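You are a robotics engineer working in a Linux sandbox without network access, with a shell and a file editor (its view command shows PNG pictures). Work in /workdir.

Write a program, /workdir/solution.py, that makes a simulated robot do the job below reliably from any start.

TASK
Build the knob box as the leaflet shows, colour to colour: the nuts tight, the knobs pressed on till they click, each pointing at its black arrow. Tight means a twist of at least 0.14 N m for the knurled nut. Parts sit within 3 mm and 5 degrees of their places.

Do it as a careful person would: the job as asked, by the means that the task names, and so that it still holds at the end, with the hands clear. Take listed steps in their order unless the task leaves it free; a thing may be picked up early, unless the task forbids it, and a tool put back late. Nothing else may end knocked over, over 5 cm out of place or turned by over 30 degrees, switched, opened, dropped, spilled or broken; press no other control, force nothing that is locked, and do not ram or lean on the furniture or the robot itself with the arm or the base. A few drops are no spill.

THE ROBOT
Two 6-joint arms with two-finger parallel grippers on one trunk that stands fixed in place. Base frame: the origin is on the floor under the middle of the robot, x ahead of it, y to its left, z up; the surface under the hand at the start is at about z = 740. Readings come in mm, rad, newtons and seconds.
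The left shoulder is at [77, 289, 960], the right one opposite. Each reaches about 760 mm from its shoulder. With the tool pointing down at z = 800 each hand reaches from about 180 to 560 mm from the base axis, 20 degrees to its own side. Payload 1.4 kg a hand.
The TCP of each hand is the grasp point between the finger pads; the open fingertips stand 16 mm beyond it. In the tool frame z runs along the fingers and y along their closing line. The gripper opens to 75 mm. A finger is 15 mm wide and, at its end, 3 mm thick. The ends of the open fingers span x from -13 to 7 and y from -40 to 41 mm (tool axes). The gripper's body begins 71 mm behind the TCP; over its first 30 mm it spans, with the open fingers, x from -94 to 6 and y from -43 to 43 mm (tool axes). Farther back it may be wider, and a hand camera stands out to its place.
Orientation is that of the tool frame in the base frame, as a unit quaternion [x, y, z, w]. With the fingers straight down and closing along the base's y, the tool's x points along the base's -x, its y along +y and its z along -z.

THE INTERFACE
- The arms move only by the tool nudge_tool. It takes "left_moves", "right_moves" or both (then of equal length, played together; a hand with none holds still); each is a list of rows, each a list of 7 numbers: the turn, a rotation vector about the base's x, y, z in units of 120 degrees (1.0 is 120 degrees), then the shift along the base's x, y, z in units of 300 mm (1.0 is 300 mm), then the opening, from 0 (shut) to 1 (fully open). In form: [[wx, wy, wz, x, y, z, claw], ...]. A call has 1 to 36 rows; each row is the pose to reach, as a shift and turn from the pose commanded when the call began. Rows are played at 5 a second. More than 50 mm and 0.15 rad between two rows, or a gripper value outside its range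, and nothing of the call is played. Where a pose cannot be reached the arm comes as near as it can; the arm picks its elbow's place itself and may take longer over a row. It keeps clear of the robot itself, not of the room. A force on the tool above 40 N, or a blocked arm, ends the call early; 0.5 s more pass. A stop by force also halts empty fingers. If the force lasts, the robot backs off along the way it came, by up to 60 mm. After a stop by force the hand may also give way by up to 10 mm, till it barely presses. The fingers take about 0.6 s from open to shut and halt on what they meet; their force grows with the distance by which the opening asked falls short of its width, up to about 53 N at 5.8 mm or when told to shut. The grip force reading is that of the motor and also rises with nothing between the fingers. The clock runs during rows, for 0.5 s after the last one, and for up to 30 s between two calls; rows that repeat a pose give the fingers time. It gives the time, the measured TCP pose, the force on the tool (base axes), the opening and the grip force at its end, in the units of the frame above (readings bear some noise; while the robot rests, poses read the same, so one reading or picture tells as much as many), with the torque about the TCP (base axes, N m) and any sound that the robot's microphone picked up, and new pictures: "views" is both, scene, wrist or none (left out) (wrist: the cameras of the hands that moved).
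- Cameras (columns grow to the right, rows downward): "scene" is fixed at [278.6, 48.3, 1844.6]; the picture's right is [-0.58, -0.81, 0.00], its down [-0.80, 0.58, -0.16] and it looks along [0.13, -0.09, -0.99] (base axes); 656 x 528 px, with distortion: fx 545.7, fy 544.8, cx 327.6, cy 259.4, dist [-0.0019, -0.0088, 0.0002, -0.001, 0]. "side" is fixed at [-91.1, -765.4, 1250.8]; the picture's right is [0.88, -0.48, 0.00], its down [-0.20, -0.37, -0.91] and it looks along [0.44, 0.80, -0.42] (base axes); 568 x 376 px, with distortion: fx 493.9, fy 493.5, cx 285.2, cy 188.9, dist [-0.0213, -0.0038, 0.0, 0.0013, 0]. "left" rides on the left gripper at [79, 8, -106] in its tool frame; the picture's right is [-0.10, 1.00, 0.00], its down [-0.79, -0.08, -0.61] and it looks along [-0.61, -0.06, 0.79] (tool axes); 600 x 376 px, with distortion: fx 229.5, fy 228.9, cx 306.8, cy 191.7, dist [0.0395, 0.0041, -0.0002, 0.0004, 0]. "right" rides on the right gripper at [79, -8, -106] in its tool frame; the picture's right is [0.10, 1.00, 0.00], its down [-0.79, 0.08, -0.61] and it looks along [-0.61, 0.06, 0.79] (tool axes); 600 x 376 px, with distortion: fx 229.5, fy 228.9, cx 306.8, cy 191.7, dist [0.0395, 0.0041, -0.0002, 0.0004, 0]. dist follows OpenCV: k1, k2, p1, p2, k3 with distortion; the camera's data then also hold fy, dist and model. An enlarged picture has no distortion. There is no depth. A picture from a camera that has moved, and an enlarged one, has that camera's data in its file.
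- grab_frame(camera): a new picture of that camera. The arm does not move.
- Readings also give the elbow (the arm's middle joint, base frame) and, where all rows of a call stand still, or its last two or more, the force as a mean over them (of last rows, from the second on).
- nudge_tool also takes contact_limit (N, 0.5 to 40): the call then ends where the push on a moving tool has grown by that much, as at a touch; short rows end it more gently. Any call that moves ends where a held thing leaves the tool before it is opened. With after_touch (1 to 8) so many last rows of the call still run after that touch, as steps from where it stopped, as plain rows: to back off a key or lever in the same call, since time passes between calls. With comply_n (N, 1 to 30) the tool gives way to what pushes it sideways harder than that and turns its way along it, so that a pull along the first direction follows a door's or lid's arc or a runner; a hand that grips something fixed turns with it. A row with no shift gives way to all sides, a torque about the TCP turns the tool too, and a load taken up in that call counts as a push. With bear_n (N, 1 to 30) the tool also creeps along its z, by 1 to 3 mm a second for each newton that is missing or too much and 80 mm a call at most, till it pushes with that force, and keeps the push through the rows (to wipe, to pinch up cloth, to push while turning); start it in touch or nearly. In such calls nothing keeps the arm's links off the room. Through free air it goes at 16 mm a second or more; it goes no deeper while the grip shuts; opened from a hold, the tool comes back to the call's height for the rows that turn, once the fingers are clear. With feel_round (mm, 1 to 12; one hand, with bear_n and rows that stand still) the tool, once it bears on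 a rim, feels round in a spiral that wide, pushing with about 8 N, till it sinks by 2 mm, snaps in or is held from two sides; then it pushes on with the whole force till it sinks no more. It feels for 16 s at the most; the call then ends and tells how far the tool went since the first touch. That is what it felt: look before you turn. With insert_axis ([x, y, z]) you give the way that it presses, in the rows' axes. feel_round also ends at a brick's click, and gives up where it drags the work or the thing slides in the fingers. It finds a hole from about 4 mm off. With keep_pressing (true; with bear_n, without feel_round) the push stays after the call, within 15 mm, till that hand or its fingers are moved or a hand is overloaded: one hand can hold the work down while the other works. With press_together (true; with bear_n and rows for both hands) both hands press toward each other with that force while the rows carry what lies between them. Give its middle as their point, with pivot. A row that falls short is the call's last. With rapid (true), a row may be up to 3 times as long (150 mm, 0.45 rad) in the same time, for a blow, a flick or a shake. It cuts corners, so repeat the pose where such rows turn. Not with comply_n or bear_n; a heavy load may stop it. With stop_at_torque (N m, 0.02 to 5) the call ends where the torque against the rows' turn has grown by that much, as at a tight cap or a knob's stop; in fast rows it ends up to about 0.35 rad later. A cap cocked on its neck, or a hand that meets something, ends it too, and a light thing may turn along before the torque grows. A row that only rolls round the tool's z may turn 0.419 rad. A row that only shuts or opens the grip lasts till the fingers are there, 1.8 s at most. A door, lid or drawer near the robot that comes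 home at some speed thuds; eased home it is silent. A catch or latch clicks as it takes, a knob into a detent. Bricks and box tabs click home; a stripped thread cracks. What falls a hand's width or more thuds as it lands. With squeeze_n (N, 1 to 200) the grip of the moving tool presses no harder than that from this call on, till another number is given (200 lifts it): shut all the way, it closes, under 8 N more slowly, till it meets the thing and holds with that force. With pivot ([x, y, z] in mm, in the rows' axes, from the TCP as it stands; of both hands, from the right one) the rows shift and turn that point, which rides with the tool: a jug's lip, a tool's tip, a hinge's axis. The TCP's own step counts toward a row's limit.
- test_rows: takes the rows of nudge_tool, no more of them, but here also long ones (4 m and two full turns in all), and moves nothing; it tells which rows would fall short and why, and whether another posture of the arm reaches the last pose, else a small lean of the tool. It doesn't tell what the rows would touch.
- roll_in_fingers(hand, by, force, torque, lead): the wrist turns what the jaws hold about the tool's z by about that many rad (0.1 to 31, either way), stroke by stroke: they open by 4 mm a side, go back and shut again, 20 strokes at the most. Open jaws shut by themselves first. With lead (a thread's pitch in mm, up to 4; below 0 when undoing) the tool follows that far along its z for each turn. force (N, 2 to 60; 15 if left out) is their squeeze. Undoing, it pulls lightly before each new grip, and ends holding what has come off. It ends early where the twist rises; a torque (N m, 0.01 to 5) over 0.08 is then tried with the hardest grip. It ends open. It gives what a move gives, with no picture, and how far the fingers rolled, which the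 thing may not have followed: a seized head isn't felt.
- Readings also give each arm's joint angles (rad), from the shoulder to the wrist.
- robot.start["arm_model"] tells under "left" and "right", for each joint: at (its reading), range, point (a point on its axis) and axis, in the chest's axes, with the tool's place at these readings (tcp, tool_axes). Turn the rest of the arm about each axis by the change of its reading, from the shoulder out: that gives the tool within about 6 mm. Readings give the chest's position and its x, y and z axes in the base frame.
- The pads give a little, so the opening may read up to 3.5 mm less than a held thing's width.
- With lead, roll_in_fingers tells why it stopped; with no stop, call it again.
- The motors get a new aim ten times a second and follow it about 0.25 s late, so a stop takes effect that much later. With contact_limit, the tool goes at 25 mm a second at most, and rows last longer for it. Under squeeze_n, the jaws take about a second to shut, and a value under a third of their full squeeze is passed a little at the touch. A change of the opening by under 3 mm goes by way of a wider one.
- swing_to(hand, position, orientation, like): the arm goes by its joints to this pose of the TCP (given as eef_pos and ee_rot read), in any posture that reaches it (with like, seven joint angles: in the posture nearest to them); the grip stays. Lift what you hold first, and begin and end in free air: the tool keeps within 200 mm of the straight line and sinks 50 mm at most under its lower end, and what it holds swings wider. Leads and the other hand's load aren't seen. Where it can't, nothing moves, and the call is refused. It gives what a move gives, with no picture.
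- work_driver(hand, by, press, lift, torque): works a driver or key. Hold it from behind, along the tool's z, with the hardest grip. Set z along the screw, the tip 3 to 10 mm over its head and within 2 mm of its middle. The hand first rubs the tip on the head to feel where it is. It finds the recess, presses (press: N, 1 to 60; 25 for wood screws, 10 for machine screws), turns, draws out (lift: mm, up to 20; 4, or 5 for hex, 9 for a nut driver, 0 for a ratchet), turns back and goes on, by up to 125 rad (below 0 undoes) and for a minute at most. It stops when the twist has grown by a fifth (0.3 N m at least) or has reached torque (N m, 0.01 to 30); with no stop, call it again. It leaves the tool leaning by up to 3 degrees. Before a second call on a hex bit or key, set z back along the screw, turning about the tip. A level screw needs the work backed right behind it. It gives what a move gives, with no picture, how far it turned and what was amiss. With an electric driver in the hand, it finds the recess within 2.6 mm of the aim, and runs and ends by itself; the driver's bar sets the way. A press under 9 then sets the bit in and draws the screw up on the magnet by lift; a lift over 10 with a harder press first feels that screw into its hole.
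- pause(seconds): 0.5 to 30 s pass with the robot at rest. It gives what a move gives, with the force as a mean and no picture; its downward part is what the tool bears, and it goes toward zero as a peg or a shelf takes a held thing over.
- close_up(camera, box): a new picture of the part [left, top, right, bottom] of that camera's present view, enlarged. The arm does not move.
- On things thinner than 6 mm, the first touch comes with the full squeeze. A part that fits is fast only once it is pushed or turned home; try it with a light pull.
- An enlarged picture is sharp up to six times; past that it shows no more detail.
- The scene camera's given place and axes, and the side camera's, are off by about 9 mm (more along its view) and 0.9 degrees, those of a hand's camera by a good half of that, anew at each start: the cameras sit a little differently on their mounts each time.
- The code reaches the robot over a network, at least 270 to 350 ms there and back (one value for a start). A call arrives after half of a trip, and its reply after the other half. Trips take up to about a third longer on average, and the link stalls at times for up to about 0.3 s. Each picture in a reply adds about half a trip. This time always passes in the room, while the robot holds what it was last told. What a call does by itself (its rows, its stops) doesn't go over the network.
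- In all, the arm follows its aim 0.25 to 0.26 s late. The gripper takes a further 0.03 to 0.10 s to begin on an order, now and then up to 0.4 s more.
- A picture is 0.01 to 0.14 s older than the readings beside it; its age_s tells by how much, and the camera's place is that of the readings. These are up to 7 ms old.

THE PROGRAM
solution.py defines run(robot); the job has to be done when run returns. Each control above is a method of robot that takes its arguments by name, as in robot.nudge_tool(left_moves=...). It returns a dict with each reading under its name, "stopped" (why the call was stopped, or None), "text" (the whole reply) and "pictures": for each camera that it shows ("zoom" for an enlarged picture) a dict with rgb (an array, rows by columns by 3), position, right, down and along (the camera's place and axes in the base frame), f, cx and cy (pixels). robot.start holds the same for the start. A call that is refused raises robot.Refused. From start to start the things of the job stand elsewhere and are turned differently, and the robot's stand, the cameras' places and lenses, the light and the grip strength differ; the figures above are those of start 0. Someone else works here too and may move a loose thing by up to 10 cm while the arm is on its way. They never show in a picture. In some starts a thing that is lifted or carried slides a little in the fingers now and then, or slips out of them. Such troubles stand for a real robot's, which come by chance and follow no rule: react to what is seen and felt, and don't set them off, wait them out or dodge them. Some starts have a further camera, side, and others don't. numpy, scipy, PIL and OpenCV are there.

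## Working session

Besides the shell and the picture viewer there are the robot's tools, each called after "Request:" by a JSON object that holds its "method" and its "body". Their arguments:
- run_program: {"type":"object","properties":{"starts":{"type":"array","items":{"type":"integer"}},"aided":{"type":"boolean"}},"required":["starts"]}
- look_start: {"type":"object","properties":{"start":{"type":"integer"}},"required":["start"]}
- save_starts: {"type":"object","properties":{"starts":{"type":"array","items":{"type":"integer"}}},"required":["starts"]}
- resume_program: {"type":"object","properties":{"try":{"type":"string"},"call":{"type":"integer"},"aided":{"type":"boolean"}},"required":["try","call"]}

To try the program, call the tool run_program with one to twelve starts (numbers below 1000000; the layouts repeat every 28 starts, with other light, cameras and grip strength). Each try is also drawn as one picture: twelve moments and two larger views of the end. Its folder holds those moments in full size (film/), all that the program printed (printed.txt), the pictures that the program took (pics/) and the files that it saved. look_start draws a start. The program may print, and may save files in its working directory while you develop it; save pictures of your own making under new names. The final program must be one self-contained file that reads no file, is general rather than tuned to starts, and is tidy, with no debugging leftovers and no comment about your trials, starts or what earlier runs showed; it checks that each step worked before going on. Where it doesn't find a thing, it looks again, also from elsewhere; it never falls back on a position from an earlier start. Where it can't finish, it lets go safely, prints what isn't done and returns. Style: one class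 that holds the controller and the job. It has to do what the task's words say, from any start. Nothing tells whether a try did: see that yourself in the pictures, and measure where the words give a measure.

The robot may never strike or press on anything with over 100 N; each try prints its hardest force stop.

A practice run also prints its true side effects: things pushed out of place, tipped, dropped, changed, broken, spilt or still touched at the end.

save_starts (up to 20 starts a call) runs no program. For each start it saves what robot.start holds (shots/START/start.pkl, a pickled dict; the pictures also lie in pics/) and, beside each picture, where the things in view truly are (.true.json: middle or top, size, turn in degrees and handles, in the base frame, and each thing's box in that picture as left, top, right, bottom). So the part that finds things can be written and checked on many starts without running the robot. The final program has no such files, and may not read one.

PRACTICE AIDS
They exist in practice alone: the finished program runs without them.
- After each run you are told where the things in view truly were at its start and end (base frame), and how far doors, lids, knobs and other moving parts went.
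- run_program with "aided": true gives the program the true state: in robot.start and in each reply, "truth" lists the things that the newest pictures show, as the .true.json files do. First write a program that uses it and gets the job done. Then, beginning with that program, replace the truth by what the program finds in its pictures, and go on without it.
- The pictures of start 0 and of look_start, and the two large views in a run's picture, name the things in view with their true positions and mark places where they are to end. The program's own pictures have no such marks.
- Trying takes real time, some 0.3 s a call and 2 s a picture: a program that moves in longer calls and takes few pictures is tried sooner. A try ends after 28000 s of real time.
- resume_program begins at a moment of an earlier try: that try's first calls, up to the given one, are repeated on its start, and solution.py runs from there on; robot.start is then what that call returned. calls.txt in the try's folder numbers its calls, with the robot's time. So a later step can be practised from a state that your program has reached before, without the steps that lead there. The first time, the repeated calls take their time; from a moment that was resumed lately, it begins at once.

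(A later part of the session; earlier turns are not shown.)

Request:
{"method": "run_program", "body": {"starts": [102,103,112,116,117,119,121,125,126,127], "aided": false}}

```text
start 102: the program ran to its end; ended at 1789 s after 914 calls; force stops 0; side effects: none; picture: runs/035_start102/film.png
truly, at the start (base frame, mm): knob box case middle [386.0, 98.0, 758.0], turned 69.0 degrees; red potentiometer middle [438.0, 406.0, 769.0], turned 72.0 degrees; yellow potentiometer middle [604.0, 252.0, 769.0], turned -150.0 degrees; green potentiometer middle [408.0, 312.0, 769.0], turned -57.0 degrees; blue potentiometer middle [512.0, 412.0, 769.0], turned -122.0 degrees; front panel middle [543.0, 65.0, 758.0], turned -90.0 degrees; knurled nut middle [460.0, 343.0, 753.0], turned -90.0 degrees; red knob middle [503.0, -155.0, 758.0], turned -55.0 degrees; knurled nut middle [608.0, 298.0, 753.0], turned -110.0 degrees; yellow knob middle [412.0, -59.0, 758.0], turned -113.0 degrees; knurled nut middle [413.0, -207.0, 753.0], turned -11.0 degrees; green knob middle [346.0, -67.0, 749.0], turned -23.0 degrees; knurled nut middle [489.0, -258.0, 753.0], turned 114.0 degrees; blue knob middle [527.0, -109.0, 758.0], turned -180.0 degrees; blue wiping cloth middle [525.0, -438.0, 754.0], its own corners [[651.0, -549.0, 741.0], [653.0, -358.0, 741.0], [401.0, -347.0, 741.0], [395.0, -506.0, 741.0]], 45% lying open; knob project board middle [555.0, 65.0, 748.0], turned -90.0 degrees
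truly, at the end (base frame, mm): knob box case middle [347.0, -5.0, 752.0], turned -90.0 degrees; red potentiometer middle [346.0, 79.0, 768.0], turned -92.0 degrees; yellow potentiometer middle [346.0, 23.0, 768.0], turned -93.0 degrees; green potentiometer middle [345.0, -33.0, 768.0], turned -93.0 degrees; blue potentiometer middle [345.0, -89.0, 768.0], turned -93.0 degrees; front panel middle [347.0, -5.0, 765.0], turned -90.0 degrees; knurled nut middle [350.0, 78.0, 770.0], turned -148.0 degrees; red knob middle [350.0, 78.0, 784.0], turned -90.0 degrees; knurled nut middle [350.0, 22.0, 770.0], turned -169.0 degrees; yellow knob middle [350.0, 22.0, 784.0], turned -90.0 degrees; knurled nut middle [350.0, -34.0, 770.0], turned -16.0 degrees; green knob middle [350.0, -34.0, 784.0], turned -90.0 degrees; knurled nut middle [349.0, -90.0, 770.0], turned 102.0 degrees; blue knob middle [349.0, -90.0, 784.0], turned -91.0 degrees; blue wiping cloth middle [525.0, -438.0, 754.0], its own corners [[651.0, -549.0, 741.0], [653.0, -358.0, 741.0], [401.0, -347.0, 741.0], [395.0, -506.0, 741.0]], 45% lying open
The box is built.

start 103: the program ran to its end; ended at 1752 s after 905 calls; force stops 0; side effects: none; picture: runs/035_start103/film.png
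truly, at the start (base frame, mm): knob box case middle [356.0, 81.0, 756.0], turned 114.0 degrees; red potentiometer middle [638.0, 169.0, 769.0], turned 41.0 degrees; yellow potentiometer middle [410.0, 446.0, 760.0], turned 148.0 degrees; green potentiometer middle [561.0, 367.0, 769.0], turned 144.0 degrees; blue potentiometer middle [287.0, 247.0, 760.0], turned 178.0 degrees; front panel middle [543.0, 65.0, 758.0], turned -90.0 degrees; knurled nut middle [460.0, 343.0, 753.0], turned -90.0 degrees; red knob middle [542.0, -176.0, 758.0], turned -143.0 degrees; knurled nut middle [610.0, 300.0, 753.0], turned -106.0 degrees; yellow knob middle [464.0, -23.0, 758.0], turned 168.0 degrees; knurled nut middle [399.0, -219.0, 749.0], turned 10.0 degrees; green knob middle [416.0, -161.0, 758.0], turned 60.0 degrees; knurled nut middle [533.0, -237.0, 753.0], turned 5.0 degrees; blue knob middle [583.0, -115.0, 758.0], turned -81.0 degrees; blue wiping cloth middle [525.0, -438.0, 754.0], its own corners [[651.0, -549.0, 741.0], [653.0, -358.0, 741.0], [401.0, -347.0, 741.0], [395.0, -506.0, 741.0]], 45% lying open; knob project board middle [555.0, 65.0, 748.0], turned -90.0 degrees
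truly, at the end (base frame, mm): knob box case middle [350.0, -1.0, 752.0], turned -91.0 degrees; red potentiometer middle [350.0, 83.0, 768.0], turned -93.0 degrees; yellow potentiometer middle [349.0, 27.0, 768.0], turned -93.0 degrees; green potentiometer middle [349.0, -29.0, 768.0], turned -93.0 degrees; blue potentiometer middle [348.0, -85.0, 768.0], turned -93.0 degrees; front panel middle [350.0, -1.0, 765.0], turned -91.0 degrees; knurled nut middle [354.0, 82.0, 770.0], turned -131.0 degrees; red knob middle [354.0, 82.0, 784.0], turned -90.0 degrees; knurled nut middle [354.0, 26.0, 770.0], turned 80.0 degrees; yellow knob middle [354.0, 26.0, 784.0], turned -90.0 degrees; knurled nut middle [353.0, -30.0, 770.0], turned 31.0 degrees; green knob middle [353.0, -30.0, 784.0], turned -90.0 degrees; knurled nut middle [352.0, -86.0, 770.0], turned 59.0 degrees; blue knob middle [352.0, -86.0, 784.0], turned -91.0 degrees; blue wiping cloth middle [525.0, -438.0, 754.0], its own corners [[651.0, -549.0, 741.0], [653.0, -358.0, 741.0], [401.0, -347.0, 741.0], [395.0, -506.0, 741.0]], 45% lying open
The box is built.

start 112: the program ran to its end; ended at 1965 s after 993 calls; force stops 0; side effects: none; picture: runs/035_start112/film.png
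truly, at the start (base frame, mm): knob box case middle [257.0, -121.0, 752.0], turned 89.0 degrees; red potentiometer middle [619.0, -12.0, 769.0], turned 114.0 degrees; yellow potentiometer middle [454.0, 312.0, 769.0], turned -178.0 degrees; green potentiometer middle [474.0, 213.0, 769.0], turned -127.0 degrees; blue potentiometer middle [326.0, 101.0, 760.0], turned 108.0 degrees; front panel middle [543.0, 65.0, 758.0], turned -90.0 degrees; knurled nut middle [465.0, 375.0, 753.0], turned -90.0 degrees; red knob middle [565.0, -124.0, 758.0], turned 179.0 degrees; knurled nut middle [623.0, 304.0, 753.0], turned -105.0 degrees; yellow knob middle [446.0, -69.0, 758.0], turned -70.0 degrees; knurled nut middle [447.0, -211.0, 753.0], turned -90.0 degrees; green knob middle [445.0, -153.0, 758.0], turned -20.0 degrees; knurled nut middle [488.0, -259.0, 753.0], turned -144.0 degrees; blue knob middle [502.0, -105.0, 758.0], turned 129.0 degrees; knob project board middle [555.0, 65.0, 748.0], turned -90.0 degrees; blue wiping cloth middle [525.0, -438.0, 754.0], its own corners [[651.0, -549.0, 741.0], [653.0, -358.0, 741.0], [401.0, -347.0, 741.0], [395.0, -506.0, 741.0]], 45% lying open
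truly, at the end (base frame, mm): knob box case middle [342.0, 2.0, 752.0], turned -90.0 degrees; red potentiometer middle [341.0, 86.0, 768.0], turned -93.0 degrees; yellow potentiometer middle [341.0, 30.0, 768.0], turned -92.0 degrees; green potentiometer middle [341.0, -26.0, 768.0], turned -93.0 degrees; blue potentiometer middle [340.0, -82.0, 768.0], turned -93.0 degrees; front panel middle [343.0, 2.0, 765.0], turned -90.0 degrees; knurled nut middle [346.0, 85.0, 770.0], turned -136.0 degrees; red knob middle [346.0, 85.0, 784.0], turned -90.0 degrees; knurled nut middle [346.0, 29.0, 770.0], turned -169.0 degrees; yellow knob middle [346.0, 29.0, 784.0], turned -90.0 degrees; knurled nut middle [345.0, -27.0, 770.0], turned -107.0 degrees; green knob middle [345.0, -27.0, 784.0], turned -90.0 degrees; knurled nut middle [345.0, -83.0, 770.0], turned -146.0 degrees; blue knob middle [345.0, -83.0, 784.0], turned -90.0 degrees; blue wiping cloth middle [525.0, -438.0, 754.0], its own corners [[651.0, -549.0, 741.0], [653.0, -358.0, 741.0], [401.0, -347.0, 741.0], [395.0, -506.0, 741.0]], 45% lying open
Mishap: stopped in row 10 (left hand): the held thing left the tool; the commanded pose is now the measured one
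The box is built.

start 116: the program ran to its end; ended at 1901 s after 987 calls; force stops 0; side effects: none; picture: runs/035_start116/film.png
truly, at the start (base frame, mm): knob box case middle [450.0, 165.0, 761.0], turned -90.0 degrees; red potentiometer middle [276.0, 171.0, 760.0], turned 83.0 degrees; yellow potentiometer middle [344.0, 123.0, 760.0], turned -24.0 degrees; green potentiometer middle [385.0, 390.0, 763.0], turned -25.0 degrees; blue potentiometer middle [623.0, 249.0, 769.0], turned -135.0 degrees; front panel middle [543.0, 165.0, 758.0], turned -90.0 degrees; knurled nut middle [494.0, 448.0, 753.0], turned 117.0 degrees; red knob middle [556.0, -79.0, 758.0], turned -76.0 degrees; knurled nut middle [564.0, 450.0, 753.0], turned -106.0 degrees; yellow knob middle [431.0, -28.0, 758.0], turned 0.0 degrees; knurled nut middle [376.0, -208.0, 744.0], turned 91.0 degrees; green knob middle [456.0, -95.0, 758.0], turned -129.0 degrees; knurled nut middle [561.0, -229.0, 744.0], turned 77.0 degrees; blue knob middle [544.0, 5.0, 758.0], turned -163.0 degrees; blue wiping cloth middle [525.0, -338.0, 754.0], its own corners [[651.0, -449.0, 741.0], [653.0, -258.0, 741.0], [401.0, -247.0, 741.0], [395.0, -406.0, 741.0]], 45% lying open; knob project board middle [555.0, 165.0, 748.0], turned -90.0 degrees
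truly, at the end (base frame, mm): knob box case middle [346.0, 5.0, 752.0], turned -90.0 degrees; red potentiometer middle [345.0, 89.0, 768.0], turned -92.0 degrees; yellow potentiometer middle [345.0, 33.0, 768.0], turned -92.0 degrees; green potentiometer middle [345.0, -23.0, 768.0], turned -92.0 degrees; blue potentiometer middle [345.0, -79.0, 768.0], turned -93.0 degrees; front panel middle [347.0, 5.0, 765.0], turned -90.0 degrees; knurled nut middle [349.0, 33.0, 770.0], turned 52.0 degrees; red knob middle [349.0, 89.0, 784.0], turned -90.0 degrees; knurled nut middle [349.0, 89.0, 770.0], turned -105.0 degrees; yellow knob middle [349.0, 33.0, 784.0], turned -90.0 degrees; knurled nut middle [350.0, -23.0, 770.0], turned 87.0 degrees; green knob middle [350.0, -23.0, 784.0], turned -89.0 degrees; knurled nut middle [350.0, -79.0, 770.0], turned -67.0 degrees; blue knob middle [350.0, -79.0, 784.0], turned -90.0 degrees; blue wiping cloth middle [525.0, -338.0, 754.0], its own corners [[651.0, -449.0, 741.0], [653.0, -258.0, 741.0], [401.0, -247.0, 741.0], [395.0, -406.0, 741.0]], 45% lying open; knob project board middle [555.0, 165.0, 748.0], turned -90.0 degrees
The box is built.

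start 117: the program ran to its end; ended at 1857 s after 929 calls; force stops 0; side effects: none; picture: runs/035_start117/film.png
truly, at the start (base frame, mm): knob box case middle [376.0, -81.0, 757.0], turned -179.0 degrees; red potentiometer middle [392.0, 226.0, 765.0], turned -76.0 degrees; yellow potentiometer middle [611.0, 25.0, 769.0], turned 157.0 degrees; green potentiometer middle [302.0, 139.0, 760.0], turned -34.0 degrees; blue potentiometer middle [506.0, 145.0, 769.0], turned -142.0 degrees; front panel middle [543.0, -35.0, 758.0], turned -90.0 degrees; knurled nut middle [494.0, 338.0, 744.0], turned -69.0 degrees; red knob middle [599.0, -233.0, 758.0], turned -158.0 degrees; knurled nut middle [591.0, 278.0, 753.0], turned -137.0 degrees; yellow knob middle [445.0, -195.0, 758.0], turned -140.0 degrees; knurled nut middle [447.0, -311.0, 753.0], turned -90.0 degrees; green knob middle [454.0, -253.0, 758.0], turned -65.0 degrees; knurled nut middle [511.0, -290.0, 753.0], turned 100.0 degrees; blue knob middle [590.0, -182.0, 758.0], turned 161.0 degrees; blue wiping cloth middle [525.0, -538.0, 754.0], its own corners [[651.0, -649.0, 741.0], [653.0, -458.0, 741.0], [401.0, -447.0, 741.0], [395.0, -606.0, 741.0]], 45% lying open; knob project board middle [555.0, -35.0, 748.0], turned -90.0 degrees
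truly, at the end (base frame, mm): knob box case middle [350.0, -2.0, 752.0], turned -91.0 degrees; red potentiometer middle [350.0, 82.0, 768.0], turned -93.0 degrees; yellow potentiometer middle [349.0, 25.0, 768.0], turned -93.0 degrees; green potentiometer middle [348.0, -31.0, 768.0], turned -94.0 degrees; blue potentiometer middle [347.0, -87.0, 768.0], turned -94.0 degrees; front panel middle [350.0, -2.0, 765.0], turned -91.0 degrees; knurled nut middle [355.0, 81.0, 770.0], turned -130.0 degrees; red knob middle [355.0, 81.0, 784.0], turned -90.0 degrees; knurled nut middle [354.0, 25.0, 770.0], turned 37.0 degrees; yellow knob middle [354.0, 25.0, 784.0], turned -90.0 degrees; knurled nut middle [352.0, -87.0, 770.0], turned -90.0 degrees; green knob middle [353.0, -31.0, 784.0], turned -91.0 degrees; knurled nut middle [353.0, -31.0, 770.0], turned 94.0 degrees; blue knob middle [352.0, -87.0, 784.0], turned -91.0 degrees; blue wiping cloth middle [525.0, -538.0, 754.0], its own corners [[651.0, -649.0, 741.0], [653.0, -458.0, 741.0], [401.0, -447.0, 741.0], [395.0, -606.0, 741.0]], 45% lying open
Mishap: the green knob is not where it was
The box is built.

start 119: the program ran to its end; ended at 1901 s after 1008 calls; force stops 0; side effects: none; picture: runs/035_start119/film.png
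truly, at the start (base frame, mm): knob box case middle [629.0, 41.0, 761.0], turned -91.0 degrees; red potentiometer middle [362.0, 144.0, 760.0], turned 132.0 degrees; yellow potentiometer middle [471.0, 165.0, 769.0], turned -45.0 degrees; green potentiometer middle [392.0, 335.0, 765.0], turned -142.0 degrees; blue potentiometer middle [610.0, 227.0, 769.0], turned 172.0 degrees; front panel middle [543.0, 65.0, 758.0], turned -90.0 degrees; knurled nut middle [460.0, 343.0, 753.0], turned -90.0 degrees; red knob middle [503.0, -155.0, 758.0], turned -55.0 degrees; knurled nut middle [603.0, 321.0, 753.0], turned 50.0 degrees; yellow knob middle [332.0, -35.0, 749.0], turned -127.0 degrees; knurled nut middle [447.0, -250.0, 753.0], turned -9.0 degrees; green knob middle [271.0, -59.0, 749.0], turned -27.0 degrees; knurled nut middle [558.0, -185.0, 753.0], turned 176.0 degrees; blue knob middle [484.0, -82.0, 758.0], turned -57.0 degrees; knob project board middle [555.0, 65.0, 748.0], turned -90.0 degrees
truly, at the end (base frame, mm): knob box case middle [339.0, 1.0, 752.0], turned -92.0 degrees; red potentiometer middle [340.0, 85.0, 768.0], turned -94.0 degrees; yellow potentiometer middle [339.0, 29.0, 768.0], turned -94.0 degrees; green potentiometer middle [337.0, -27.0, 768.0], turned -94.0 degrees; blue potentiometer middle [335.0, -83.0, 768.0], turned -94.0 degrees; front panel middle [339.0, 2.0, 765.0], turned -92.0 degrees; knurled nut middle [345.0, 85.0, 770.0], turned -152.0 degrees; red knob middle [345.0, 85.0, 784.0], turned -92.0 degrees; knurled nut middle [343.0, 29.0, 770.0], turned -16.0 degrees; yellow knob middle [343.0, 29.0, 784.0], turned -91.0 degrees; knurled nut middle [340.0, -83.0, 770.0], turned -27.0 degrees; green knob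 middle [342.0, -27.0, 784.0], turned -92.0 degrees; knurled nut middle [342.0, -27.0, 770.0], turned -78.0 degrees; blue knob middle [340.0, -83.0, 784.0], turned -91.0 degrees; blue wiping cloth middle [525.0, -438.0, 754.0], its own corners [[651.0, -549.0, 741.0], [653.0, -358.0, 741.0], [401.0, -347.0, 741.0], [395.0, -506.0, 741.0]], 45% lying open
Mishap: the yellow knob is not where it was
The box is built.

start 121: the program ran to its end; ended at 1756 s after 908 calls; force stops 0; side effects: none; picture: runs/035_start121/film.png
truly, at the start (base frame, mm): knob box case middle [349.0, -7.0, 756.0], turned -145.0 degrees; red potentiometer middle [583.0, 139.0, 769.0], turned -79.0 degrees; yellow potentiometer middle [634.0, 94.0, 769.0], turned -34.0 degrees; green potentiometer middle [372.0, 297.0, 760.0], turned -135.0 degrees; blue potentiometer middle [434.0, 136.0, 769.0], turned 30.0 degrees; front panel middle [543.0, -35.0, 758.0], turned -90.0 degrees; knurled nut middle [453.0, 294.0, 753.0], turned -69.0 degrees; red knob middle [551.0, -248.0, 758.0], turned -84.0 degrees; knurled nut middle [550.0, 301.0, 753.0], turned -177.0 degrees; yellow knob middle [428.0, -140.0, 758.0], turned 101.0 degrees; knurled nut middle [422.0, -282.0, 753.0], turned 8.0 degrees; green knob middle [337.0, -173.0, 749.0], turned -85.0 degrees; knurled nut middle [533.0, -363.0, 753.0], turned -43.0 degrees; blue knob middle [559.0, -203.0, 758.0], turned -134.0 degrees; knob project board middle [555.0, -35.0, 748.0], turned -90.0 degrees
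truly, at the end (base frame, mm): knob box case middle [354.0, -8.0, 752.0], turned -91.0 degrees; red potentiometer middle [355.0, 76.0, 768.0], turned -92.0 degrees; yellow potentiometer middle [354.0, 20.0, 768.0], turned -93.0 degrees; green potentiometer middle [353.0, -36.0, 768.0], turned -94.0 degrees; blue potentiometer middle [351.0, -92.0, 768.0], turned -94.0 degrees; front panel middle [354.0, -8.0, 765.0], turned -91.0 degrees; knurled nut middle [359.0, 20.0, 770.0], turned -126.0 degrees; red knob middle [359.0, 76.0, 784.0], turned -90.0 degrees; knurled nut middle [359.0, 76.0, 770.0], turned 58.0 degrees; yellow knob middle [359.0, 20.0, 784.0], turned -91.0 degrees; knurled nut middle [357.0, -36.0, 770.0], turned -4.0 degrees; green knob middle [357.0, -36.0, 784.0], turned -91.0 degrees; knurled nut middle [356.0, -92.0, 770.0], turned 6.0 degrees; blue knob middle [356.0, -92.0, 784.0], turned -91.0 degrees; blue wiping cloth middle [525.0, -538.0, 754.0], its own corners [[651.0, -649.0, 741.0], [653.0, -458.0, 741.0], [401.0, -447.0, 741.0], [395.0, -605.0, 741.0]], 45% lying open
The box is built.

start 125: the program ran to its end; ended at 1877 s after 958 calls; force stops 0; side effects: none; picture: runs/035_start125/film.png
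truly, at the start (base frame, mm): knob box case middle [379.0, 52.0, 752.0], turned 96.0 degrees; red potentiometer middle [503.0, -16.0, 769.0], turned -89.0 degrees; yellow potentiometer middle [686.0, 71.0, 769.0], turned 68.0 degrees; green potentiometer middle [626.0, 234.0, 769.0], turned 45.0 degrees; blue potentiometer middle [529.0, 344.0, 769.0], turned -40.0 degrees; front panel middle [593.0, 15.0, 758.0], turned -90.0 degrees; knurled nut middle [451.0, 267.0, 750.0], turned -158.0 degrees; red knob middle [584.0, -237.0, 758.0], turned -99.0 degrees; knurled nut middle [565.0, 295.0, 753.0], turned -90.0 degrees; yellow knob middle [502.0, -152.0, 758.0], turned 175.0 degrees; knurled nut middle [419.0, -292.0, 744.0], turned 178.0 degrees; green knob middle [486.0, -247.0, 758.0], turned -110.0 degrees; knurled nut middle [625.0, -311.0, 753.0], turned -32.0 degrees; blue knob middle [553.0, -147.0, 758.0], turned -110.0 degrees; blue wiping cloth middle [575.0, -488.0, 754.0], its own corners [[701.0, -599.0, 741.0], [703.0, -408.0, 741.0], [451.0, -397.0, 741.0], [445.0, -556.0, 741.0]], 45% lying open; knob project board middle [605.0, 15.0, 748.0], turned -90.0 degrees
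truly, at the end (base frame, mm): knob box case middle [346.0, 7.0, 752.0], turned -90.0 degrees; red potentiometer middle [345.0, 90.0, 768.0], turned -92.0 degrees; yellow potentiometer middle [345.0, 34.0, 768.0], turned -93.0 degrees; green potentiometer middle [345.0, -22.0, 768.0], turned -93.0 degrees; blue potentiometer middle [345.0, -78.0, 768.0], turned -93.0 degrees; front panel middle [346.0, 7.0, 765.0], turned -90.0 degrees; knurled nut middle [350.0, 34.0, 770.0], turned 126.0 degrees; red knob middle [350.0, 90.0, 784.0], turned -90.0 degrees; knurled nut middle [350.0, 90.0, 770.0], turned 81.0 degrees; yellow knob middle [350.0, 34.0, 784.0], turned -89.0 degrees; knurled nut middle [350.0, -22.0, 770.0], turned 164.0 degrees; green knob middle [350.0, -22.0, 784.0], turned -90.0 degrees; knurled nut middle [349.0, -78.0, 770.0], turned -36.0 degrees; blue knob middle [349.0, -78.0, 784.0], turned -90.0 degrees; blue wiping cloth middle [575.0, -488.0, 754.0], its own corners [[701.0, -599.0, 741.0], [703.0, -408.0, 741.0], [451.0, -397.0, 741.0], [445.0, -556.0, 741.0]], 45% lying open
The box is built.

start 126: the program ran to its end; ended at 1843 s after 914 calls; force stops 0; side effects: none; picture: runs/035_start126/film.png
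truly, at the start (base frame, mm): knob box case middle [641.0, 144.0, 761.0], turned 100.0 degrees; red potentiometer middle [537.0, 479.0, 769.0], turned -131.0 degrees; yellow potentiometer middle [298.0, 247.0, 760.0], turned 35.0 degrees; green potentiometer middle [549.0, 356.0, 769.0], turned 25.0 degrees; blue potentiometer middle [334.0, 166.0, 760.0], turned -87.0 degrees; front panel middle [543.0, 165.0, 758.0], turned -90.0 degrees; knurled nut middle [415.0, 416.0, 753.0], turned -12.0 degrees; red knob middle [554.0, -13.0, 758.0], turned 55.0 degrees; knurled nut middle [425.0, 561.0, 744.0], turned -43.0 degrees; yellow knob middle [332.0, 59.0, 749.0], turned -161.0 degrees; knurled nut middle [437.0, -95.0, 753.0], turned -55.0 degrees; green knob middle [476.0, -41.0, 758.0], turned 76.0 degrees; knurled nut middle [536.0, -126.0, 753.0], turned -48.0 degrees; blue knob middle [503.0, 3.0, 758.0], turned -110.0 degrees; blue wiping cloth middle [525.0, -338.0, 754.0], its own corners [[651.0, -449.0, 741.0], [653.0, -258.0, 741.0], [401.0, -247.0, 741.0], [395.0, -406.0, 741.0]], 45% lying open; knob project board middle [555.0, 165.0, 748.0], turned -90.0 degrees
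truly, at the end (base frame, mm): knob box case middle [347.0, -1.0, 752.0], turned -90.0 degrees; red potentiometer middle [346.0, 83.0, 768.0], turned -92.0 degrees; yellow potentiometer middle [345.0, 27.0, 768.0], turned -92.0 degrees; green potentiometer middle [345.0, -29.0, 768.0], turned -92.0 degrees; blue potentiometer middle [345.0, -85.0, 768.0], turned -93.0 degrees; front panel middle [347.0, -1.0, 765.0], turned -90.0 degrees; knurled nut middle [350.0, 26.0, 770.0], turned -80.0 degrees; red knob middle [350.0, 82.0, 784.0], turned -90.0 degrees; knurled nut middle [350.0, 82.0, 770.0], turned -161.0 degrees; yellow knob middle [350.0, 26.0, 784.0], turned -91.0 degrees; knurled nut middle [350.0, -29.0, 770.0], turned -121.0 degrees; green knob middle [350.0, -29.0, 784.0], turned -90.0 degrees; knurled nut middle [350.0, -86.0, 770.0], turned -171.0 degrees; blue knob middle [350.0, -86.0, 784.0], turned -90.0 degrees; blue wiping cloth middle [525.0, -338.0, 754.0], its own corners [[651.0, -449.0, 741.0], [653.0, -258.0, 741.0], [401.0, -247.0, 741.0], [395.0, -406.0, 741.0]], 45% lying open; knob project board middle [555.0, 165.0, 748.0], turned -90.0 degrees
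The box is built.

start 127: the program ran to its end; ended at 1844 s after 933 calls; force stops 0; side effects: none; picture: runs/035_start127/film.png
truly, at the start (base frame, mm): knob box case middle [500.0, 15.0, 761.0], turned -90.0 degrees; red potentiometer middle [503.0, 205.0, 769.0], turned -15.0 degrees; yellow potentiometer middle [609.0, 255.0, 769.0], turned -51.0 degrees; green potentiometer middle [305.0, 124.0, 760.0], turned -104.0 degrees; blue potentiometer middle [687.0, 113.0, 769.0], turned 85.0 degrees; front panel middle [593.0, 15.0, 758.0], turned -90.0 degrees; knurled nut middle [444.0, 349.0, 750.0], turned -83.0 degrees; red knob middle [542.0, -258.0, 758.0], turned 174.0 degrees; knurled nut middle [531.0, 352.0, 753.0], turned 7.0 degrees; yellow knob middle [386.0, -105.0, 749.0], turned 2.0 degrees; knurled nut middle [471.0, -283.0, 753.0], turned -107.0 degrees; green knob middle [367.0, -193.0, 749.0], turned -167.0 degrees; knurled nut middle [567.0, -303.0, 753.0], turned 96.0 degrees; blue knob middle [599.0, -182.0, 758.0], turned -129.0 degrees; knob project board middle [605.0, 15.0, 748.0], turned -90.0 degrees
truly, at the end (base frame, mm): knob box case middle [348.0, 5.0, 752.0], turned -90.0 degrees; red potentiometer middle [347.0, 89.0, 768.0], turned -92.0 degrees; yellow potentiometer middle [347.0, 33.0, 768.0], turned -92.0 degrees; green potentiometer middle [347.0, -23.0, 768.0], turned -91.0 degrees; blue potentiometer middle [347.0, -79.0, 768.0], turned -93.0 degrees; front panel middle [348.0, 5.0, 765.0], turned -90.0 degrees; knurled nut middle [352.0, 32.0, 770.0], turned 121.0 degrees; red knob middle [352.0, 88.0, 784.0], turned -90.0 degrees; knurled nut middle [352.0, 88.0, 770.0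], turned -110.0 degrees; yellow knob middle [352.0, 32.0, 784.0], turned -88.0 degrees; knurled nut middle [352.0, -23.0, 770.0], turned -104.0 degrees; green knob middle [352.0, -23.0, 784.0], turned -91.0 degrees; knurled nut middle [352.0, -80.0, 770.0], turned -161.0 degrees; blue knob middle [352.0, -80.0, 784.0], turned -91.0 degrees; blue wiping cloth middle [575.0, -488.0, 754.0], its own corners [[701.0, -599.0, 741.0], [703.0, -408.0, 741.0], [451.0, -397.0, 741.0], [445.0, -556.0, 741.0]], 45% lying open
The box is built.
```

View /workdir/runs/035_start112/film.png

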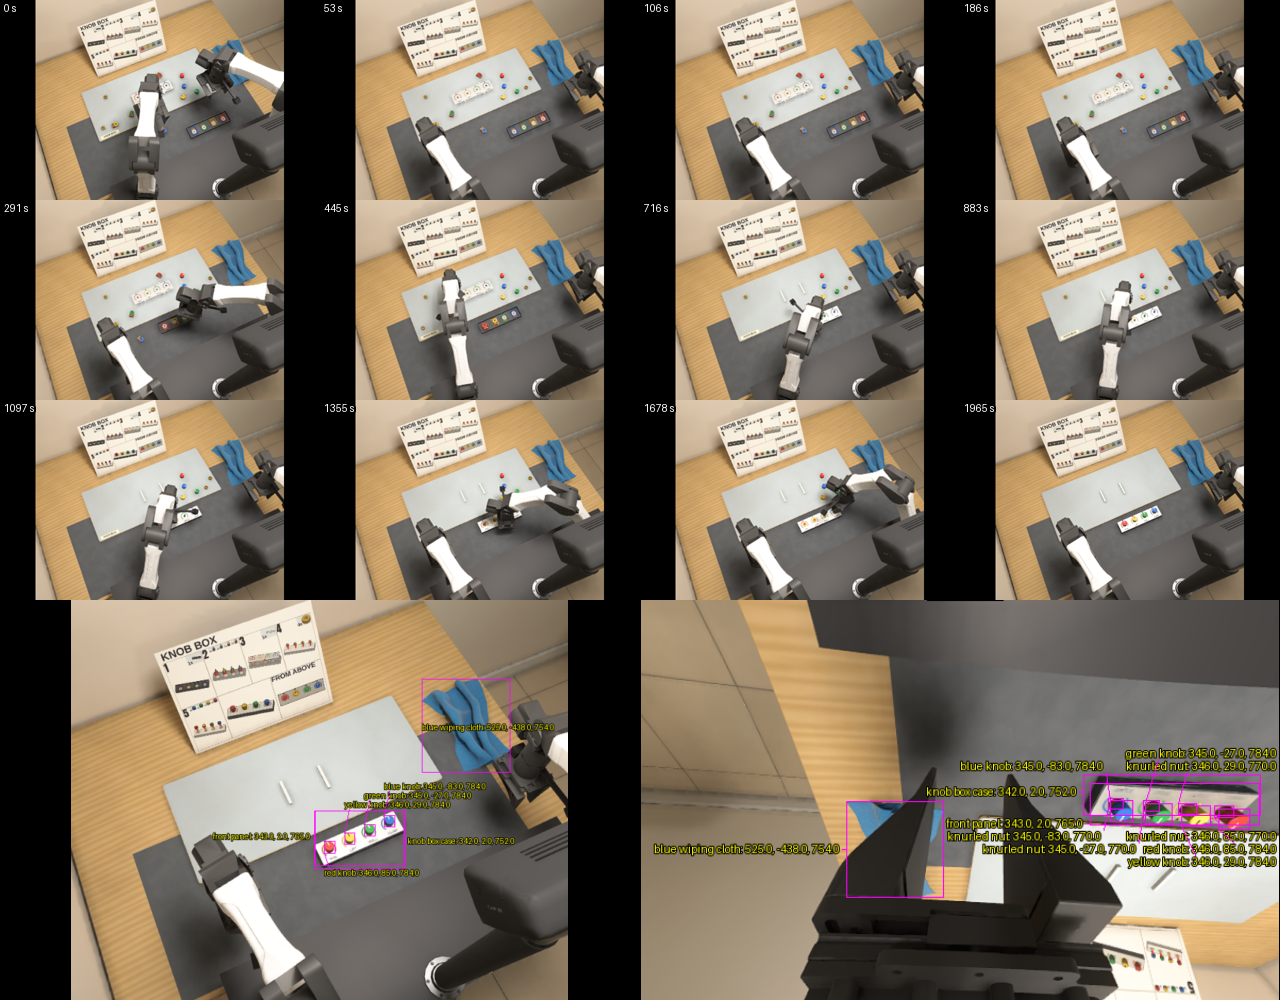

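```bash
cd /workdir && cp solution.py bak/solution_035.py && ls runs/035_start112 && sed -n 1,6p runs/035_start112/calls.txt | cut -c1-300; grep -c . runs/035_start112/calls.txt; grep -ihE "crack|thud" runs/035_*/calls.txt | head; grep -iE "torque|tq" runs/034_start92/log.txt | head -30 | cut -c1-220; cat dev/*.py | head -150
```

```text
calls.txt
film
film.png
pics
printed.txt
solution.py
1 2.3 s nudge_tool
2 4.8 s nudge_tool
3 5.2 s close_up
4 5.7 s close_up
5 6.2 s close_up
6 6.7 s close_up
993
[485 934]   NOTE nudge_tool ['stopped in row 19 (left hand): the torque grew by the amount asked; the commanded pose is now the measured one']
[608 1201]   NOTE nudge_tool ['stopped in row 19 (left hand): the torque grew by the amount asked; the commanded pose is now the measured one']
[726 1473]   NOTE nudge_tool ['stopped in row 21 (right hand): the torque grew by the amount asked; the commanded pose is now the measured one']
[855 1755]   NOTE nudge_tool ['stopped in row 20 (right hand): the torque grew by the amount asked; the commanded pose is now the measured one']

def true_survey(b):
    for arm in b.arms: b.swing(arm, inverse(arm.chain, arm.rest)[0])
    view = b.shoot(b.scene, np.array([(x, y, TABLE) for x in (150, 800) for y in (-600, 600)]), 0)
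    tr = DEV.truth + [t for t in b.robot.start['truth'] if 'board' in t['name']]; nuts = iter(b.nuts); G = {}
    for t in sorted(tr, key=lambda t: -t['centre'][1]):
        k = kind_of(t)
        if not k: continue
        p = next(nuts) if k == 'nut' else [p for p in [b.board, *b.parts] if p.kind == k and t['name'].startswith(p.colour)][0]
        G[p.name] = truth_poses(t); p.pose = G[p.name][0]
    b.board.pose[2, 3] = TABLE; b.panel.pose[2, 3] = RAIL_TOP
    mark = Record(given=b.board.pose, pose=b.board.pose); b.marks.append(mark)
    b.add_sighting(b.scene, mark, find(view, b.board.form, b.scattered(b.board, 10, .7, 20), 50, slack=(30, .03))); b.adjust()
    return G, mark
def calibrate(b, part, n, z):
    b.park(*b.arms)
    view = b.shoot(b.scene, apply(part.pose, part.form.skin), 25)
    found = find(view, part.form, b.scattered(part, 5, .7, 10), 30)
    part.pose = levelled(found.pose); part.pose[:3, 3] = at_height(view, project(view, found.pose[:3, 3]), z)
    b.add_sighting(b.scene, None, found); s = b.sightings.pop()
    b.calibrate(part, n); s.mark = b.marks[-1]; b.sightings.append(s); b.adjust(); part.pose = s.mark.pose
def bring(b, part, goals):
    while True:
        move = b.pick(part, goals); move.arm.goal = move.goal
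        if move.final: return move.arm
        b.put_down(move.arm, move.goal)
STOP = ''
RESUME = '/workdir/'
DROPS = []
SEED = 0
CAP = 6000
import pickle,sys,time,glob
sys.path.insert(0,'/workdir')
from mont import mont
np.set_printoptions(precision=2,suppress=True,linewidth=170)
def cam_of(p):
    R=np.array([p['right'],p['down'],p['along']]).T
    return pose(Rotation.from_matrix(R).as_matrix(),p['position'])
def draw(view,items,covers=(),S=1,crop=None):
    im=cv2.resize(view.rgb,None,fx=S,fy=S,interpolation=cv2.INTER_CUBIC).copy()
    for k,(form,T) in enumerate(items):
        e=edges_from(form,apply(inv(T),view.camera[:3,3]));P=apply(T,e[:,:3])
        s=in_sight(view,P,[(form,T),*covers])
        for u in (project(view,P[s])+.5)*S-.5:
            cv2.circle(im,(int(u[0]*8),int(u[1]*8)),6,[(255,0,255),(0,255,255),(255,255,255)][k%3],-1,cv2.LINE_AA,3)
    if crop:
        form,T=items[0];c=apply(T,form.middle);u=project(view,c)*S
        r=int(form.reach*1.1*view.f/norm(c-view.camera[:3,3])*S)
        im=cv2.resize(cv2.getRectSubPix(im,(2*r,2*r),(float(u[0]),float(u[1]))),(crop,crop),interpolation=cv2.INTER_AREA)
    return im
def tune(builder,obs,names,its=5):
    import inspect
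    P={k:v.default for k,v in inspect.signature(builder).parameters.items() if k in names}
    for it in range(its):
        form=builder(**P);forms=[builder(**{**P,k:P[k]+.01}) for k in P]
        H=np.eye(len(P))*3;g=np.zeros(len(P));sc=[]
        for o in obs:
            v=o[0];r=fit([v],form,o[1],(4,3));o[1]=T=r.pose;sc.append(r.score)
            reach=3
            m=match_edges(v,form,T,reach,());eye=apply(inv(T),v.camera[:3,3]);e0=edges_from(form,eye)
            Jp=np.array([(((edges_from(f,eye)-e0)[m.seen,:3]@T[:3,:3].T)*m.jacobian[:,:3]).sum(1)/.01 for f in forms]).T
            votes=m.strength*np.exp(-.5*(m.offsets/(.8))**2);sh=votes/(votes.sum(1,keepdims=True)+.15)
            w=sh.sum(1);y=(sh*m.offsets).sum(1);Jx=m.jacobian
            A=inv(Jx.T*w@Jx+1e-3*np.eye(6));B=Jp.T*w@Jx
            H+=Jp.T*w@Jp-B@A@B.T;g+=Jp.T@y-B@A@(Jx.T@y)
        d=np.linalg.solve(H,g)
        for k,x in zip(P,d): P[k]+=x
    print({k:round(float(x),2) for k,x in P.items()},'\n sd',np.sqrt(np.diag(inv(H))),'\n score',np.array(sc))
    return builder(**P)
def kind_of(t):
    n=t['name']
    return 'case' if 'case' in n else 'panel' if 'panel' in n else 'pot' if 'potent' in n else 'nut' if 'nut' in n else 'knob' if n.endswith('knob') else None
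def truth_poses(t):
    mid={'case':[0,0,11.5],'panel':[0,0,1.5],'pot':[0,-4.5,20],'nut':[0,0,4],'knob':[0,0,9]}[kind_of(t)]
    out=[]
    for a in (np.arange(0,360,15)*DEG if t['tilt'] else [0]):
        z=np.array([np.sin(t['tilt']*DEG)*np.cos(a),np.sin(t['tilt']*DEG)*np.sin(a),np.cos(t['tilt']*DEG)])
        for R in ([swing(Z,z)@rot(Z*t['yaw']*DEG)] if t['tilt']<60 else [swing(Z,z)@rot(Z*b) for b in np.arange(12)*30*DEG]):
            out.append(pose(R,np.array(t['centre'])-R@mid))
    return out
def run(robot):
    t0=time.time();print('wall',t0,os.getcwd(),os.cpu_count())
    A={h:Arm(robot,h) for h in('left','right')}
    for h,sg in(('left',1),('right',-1)):
        A[h].go(pose(down(sg*60),[160,sg*520,960]))
    r=robot.grab_frame(camera='scene');sc=r['pictures']['scene'];tr=r['truth']
    D={'scene':sc,'truth':tr,'start':robot.start,'z':[],'w':[]}
    parts=[t for t in tr if 'board' not in t['name'] and 'cloth' not in t['name']]
    for t in parts:
        D['z'].append((t,zoom(robot,'scene',sc,np.array(t['centre']),t['size'][0]*1.1)))
    for t in parts:
        c=np.array(t['centre'])
        if t['tilt']==0 and t['name'] not in('knob box case','front panel','blue knob','yellow potentiometer'): continue
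        h='left' if c[1]>0 else 'right';a=A[h]
        d=c-a.pt[0];yaw=np.degrees(np.arctan2(d[1],d[0]))
        for extra in(0,30):
          for lean in range(extra,70,5):
            R=down(yaw)@rot(-Y*np.radians(lean))
            T=pose(R,c-R[:,2]*40+Z*15)
            if a.margin(a.ik(T))>.15:
                a.go(pose(R,T[:3,3]+Z*70)) if extra==0 else 0
                a.go(T)
                p=robot.grab_frame(camera=h)['pictures'][h]
                D['w'].append((t,h,a.T,a.q,p,zoom(robot,h,p,c,max(t['size'][0]*.8,75))))
                break
        sg=1 if h=='left' else -1
        a.go(pose(R,T[:3,3]+Z*70))
        a.go(pose(down(0),[330,sg*330,900]))
    pickle.dump(D,open('data.pkl','wb'))
    print('wall end',time.time(),time.time()-t0)
def log(*a): print(*a,file=open('log.txt','a'))
def run(robot):
    A={h:Arm(robot,h) for h in('left','right')}
    park={'left':pose(down(0),[210,330,960]),'right':pose(down(0),[210,-330,960])}
    for h in A: A[h].go(park[h])
    r=robot.grab_frame(camera='scene');sc=r['pictures']['scene'];tr=r['truth']
    D={'scene':sc,'truth':tr,'start':robot.start,'w':[],'f':[],'s':[]}
    case=[t for t in tr if 'case' in t['name']][0]
    rng=np.random.default_rng(0)
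    for h,a in A.items():
        n=0
        while n<22:
            c=np.array(case['centre'])
            d=c-a.pt[0];yaw=np.degrees(np.arctan2(d[1],d[0]))
            R=rot(np.r_[rng.normal(0,.22,2),0])@down(yaw+rng.uniform(-105,105))
            T=pose(R,c+[*rng.uniform(-50,50,2),rng.uniform(75,130)])
            q=a.ik(T)
            if a.margin(q)<.15 or R[2,2]>-.85 or (T@[100,0,-106,1])[0]<170: continue
            if n==0: a.play(a.jpath(q))
            amp=[0,.015,.025,.03][n%4]
            a.play(a.jpath(q)+a.shake(q,amp*np.array([.6,.8,-.8,1,1,1]),8)+[T])
            log(h,amp,np.round(a.T[:3,3]-T[:3,3],1),np.round(1000*(a.q-q)),a.last.get(h+'_mean force'))
            r=robot.close_up(camera=h,box=[90,0,510,263]);z=r['pictures']['zoom']
            case=([t for t in r['truth'] if 'case' in t['name']] or [case])[0]
            D['w'].append((case,h,a.T,a.q,q,z));n+=1
        a.go(pose(down(0),[400,200 if h=='left' else -200,850]))
        q0=a.qc.copy()
        for u in(30,20,10,0,-10,-20,-30,-20,-10,0,10,20,30,30,0):
            qq=q0+u/1000*np.array([1,1,-1,1,1,1]);a.play([a.fk(qq)]*2)
            log('ramp',h,u,np.round(1000*(a.q-q0),1),np.round(1000*(np.array(a.last[h+'_joint angles'])[J]-q0),1))
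        for cl in(1,.66,.33,0):
            a.claw=cl;a.play([a.cmd]*3)
            D['f'].append((h,a.T,a.last[h+'_width'],robot.close_up(camera=h,box=[205,130,405,255])['pictures']['zoom']))
        a.claw=1;a.play([a.cmd]*3)
        if h=='right':
            sd=robot.start['pictures']['side'];d=a.T[:3,3]-sd['position'];y=np.degrees(np.arctan2(d[1],d[0]))
            for yaw in(y-90,y):
              if a.go(pose(down(yaw),[400,-200,850])):
                for off,size in((0,50),(90,260)):
                    D['s'].append((a.T,zoom(robot,'side',sd,a.T[:3,3]+Z*off,size)))
```

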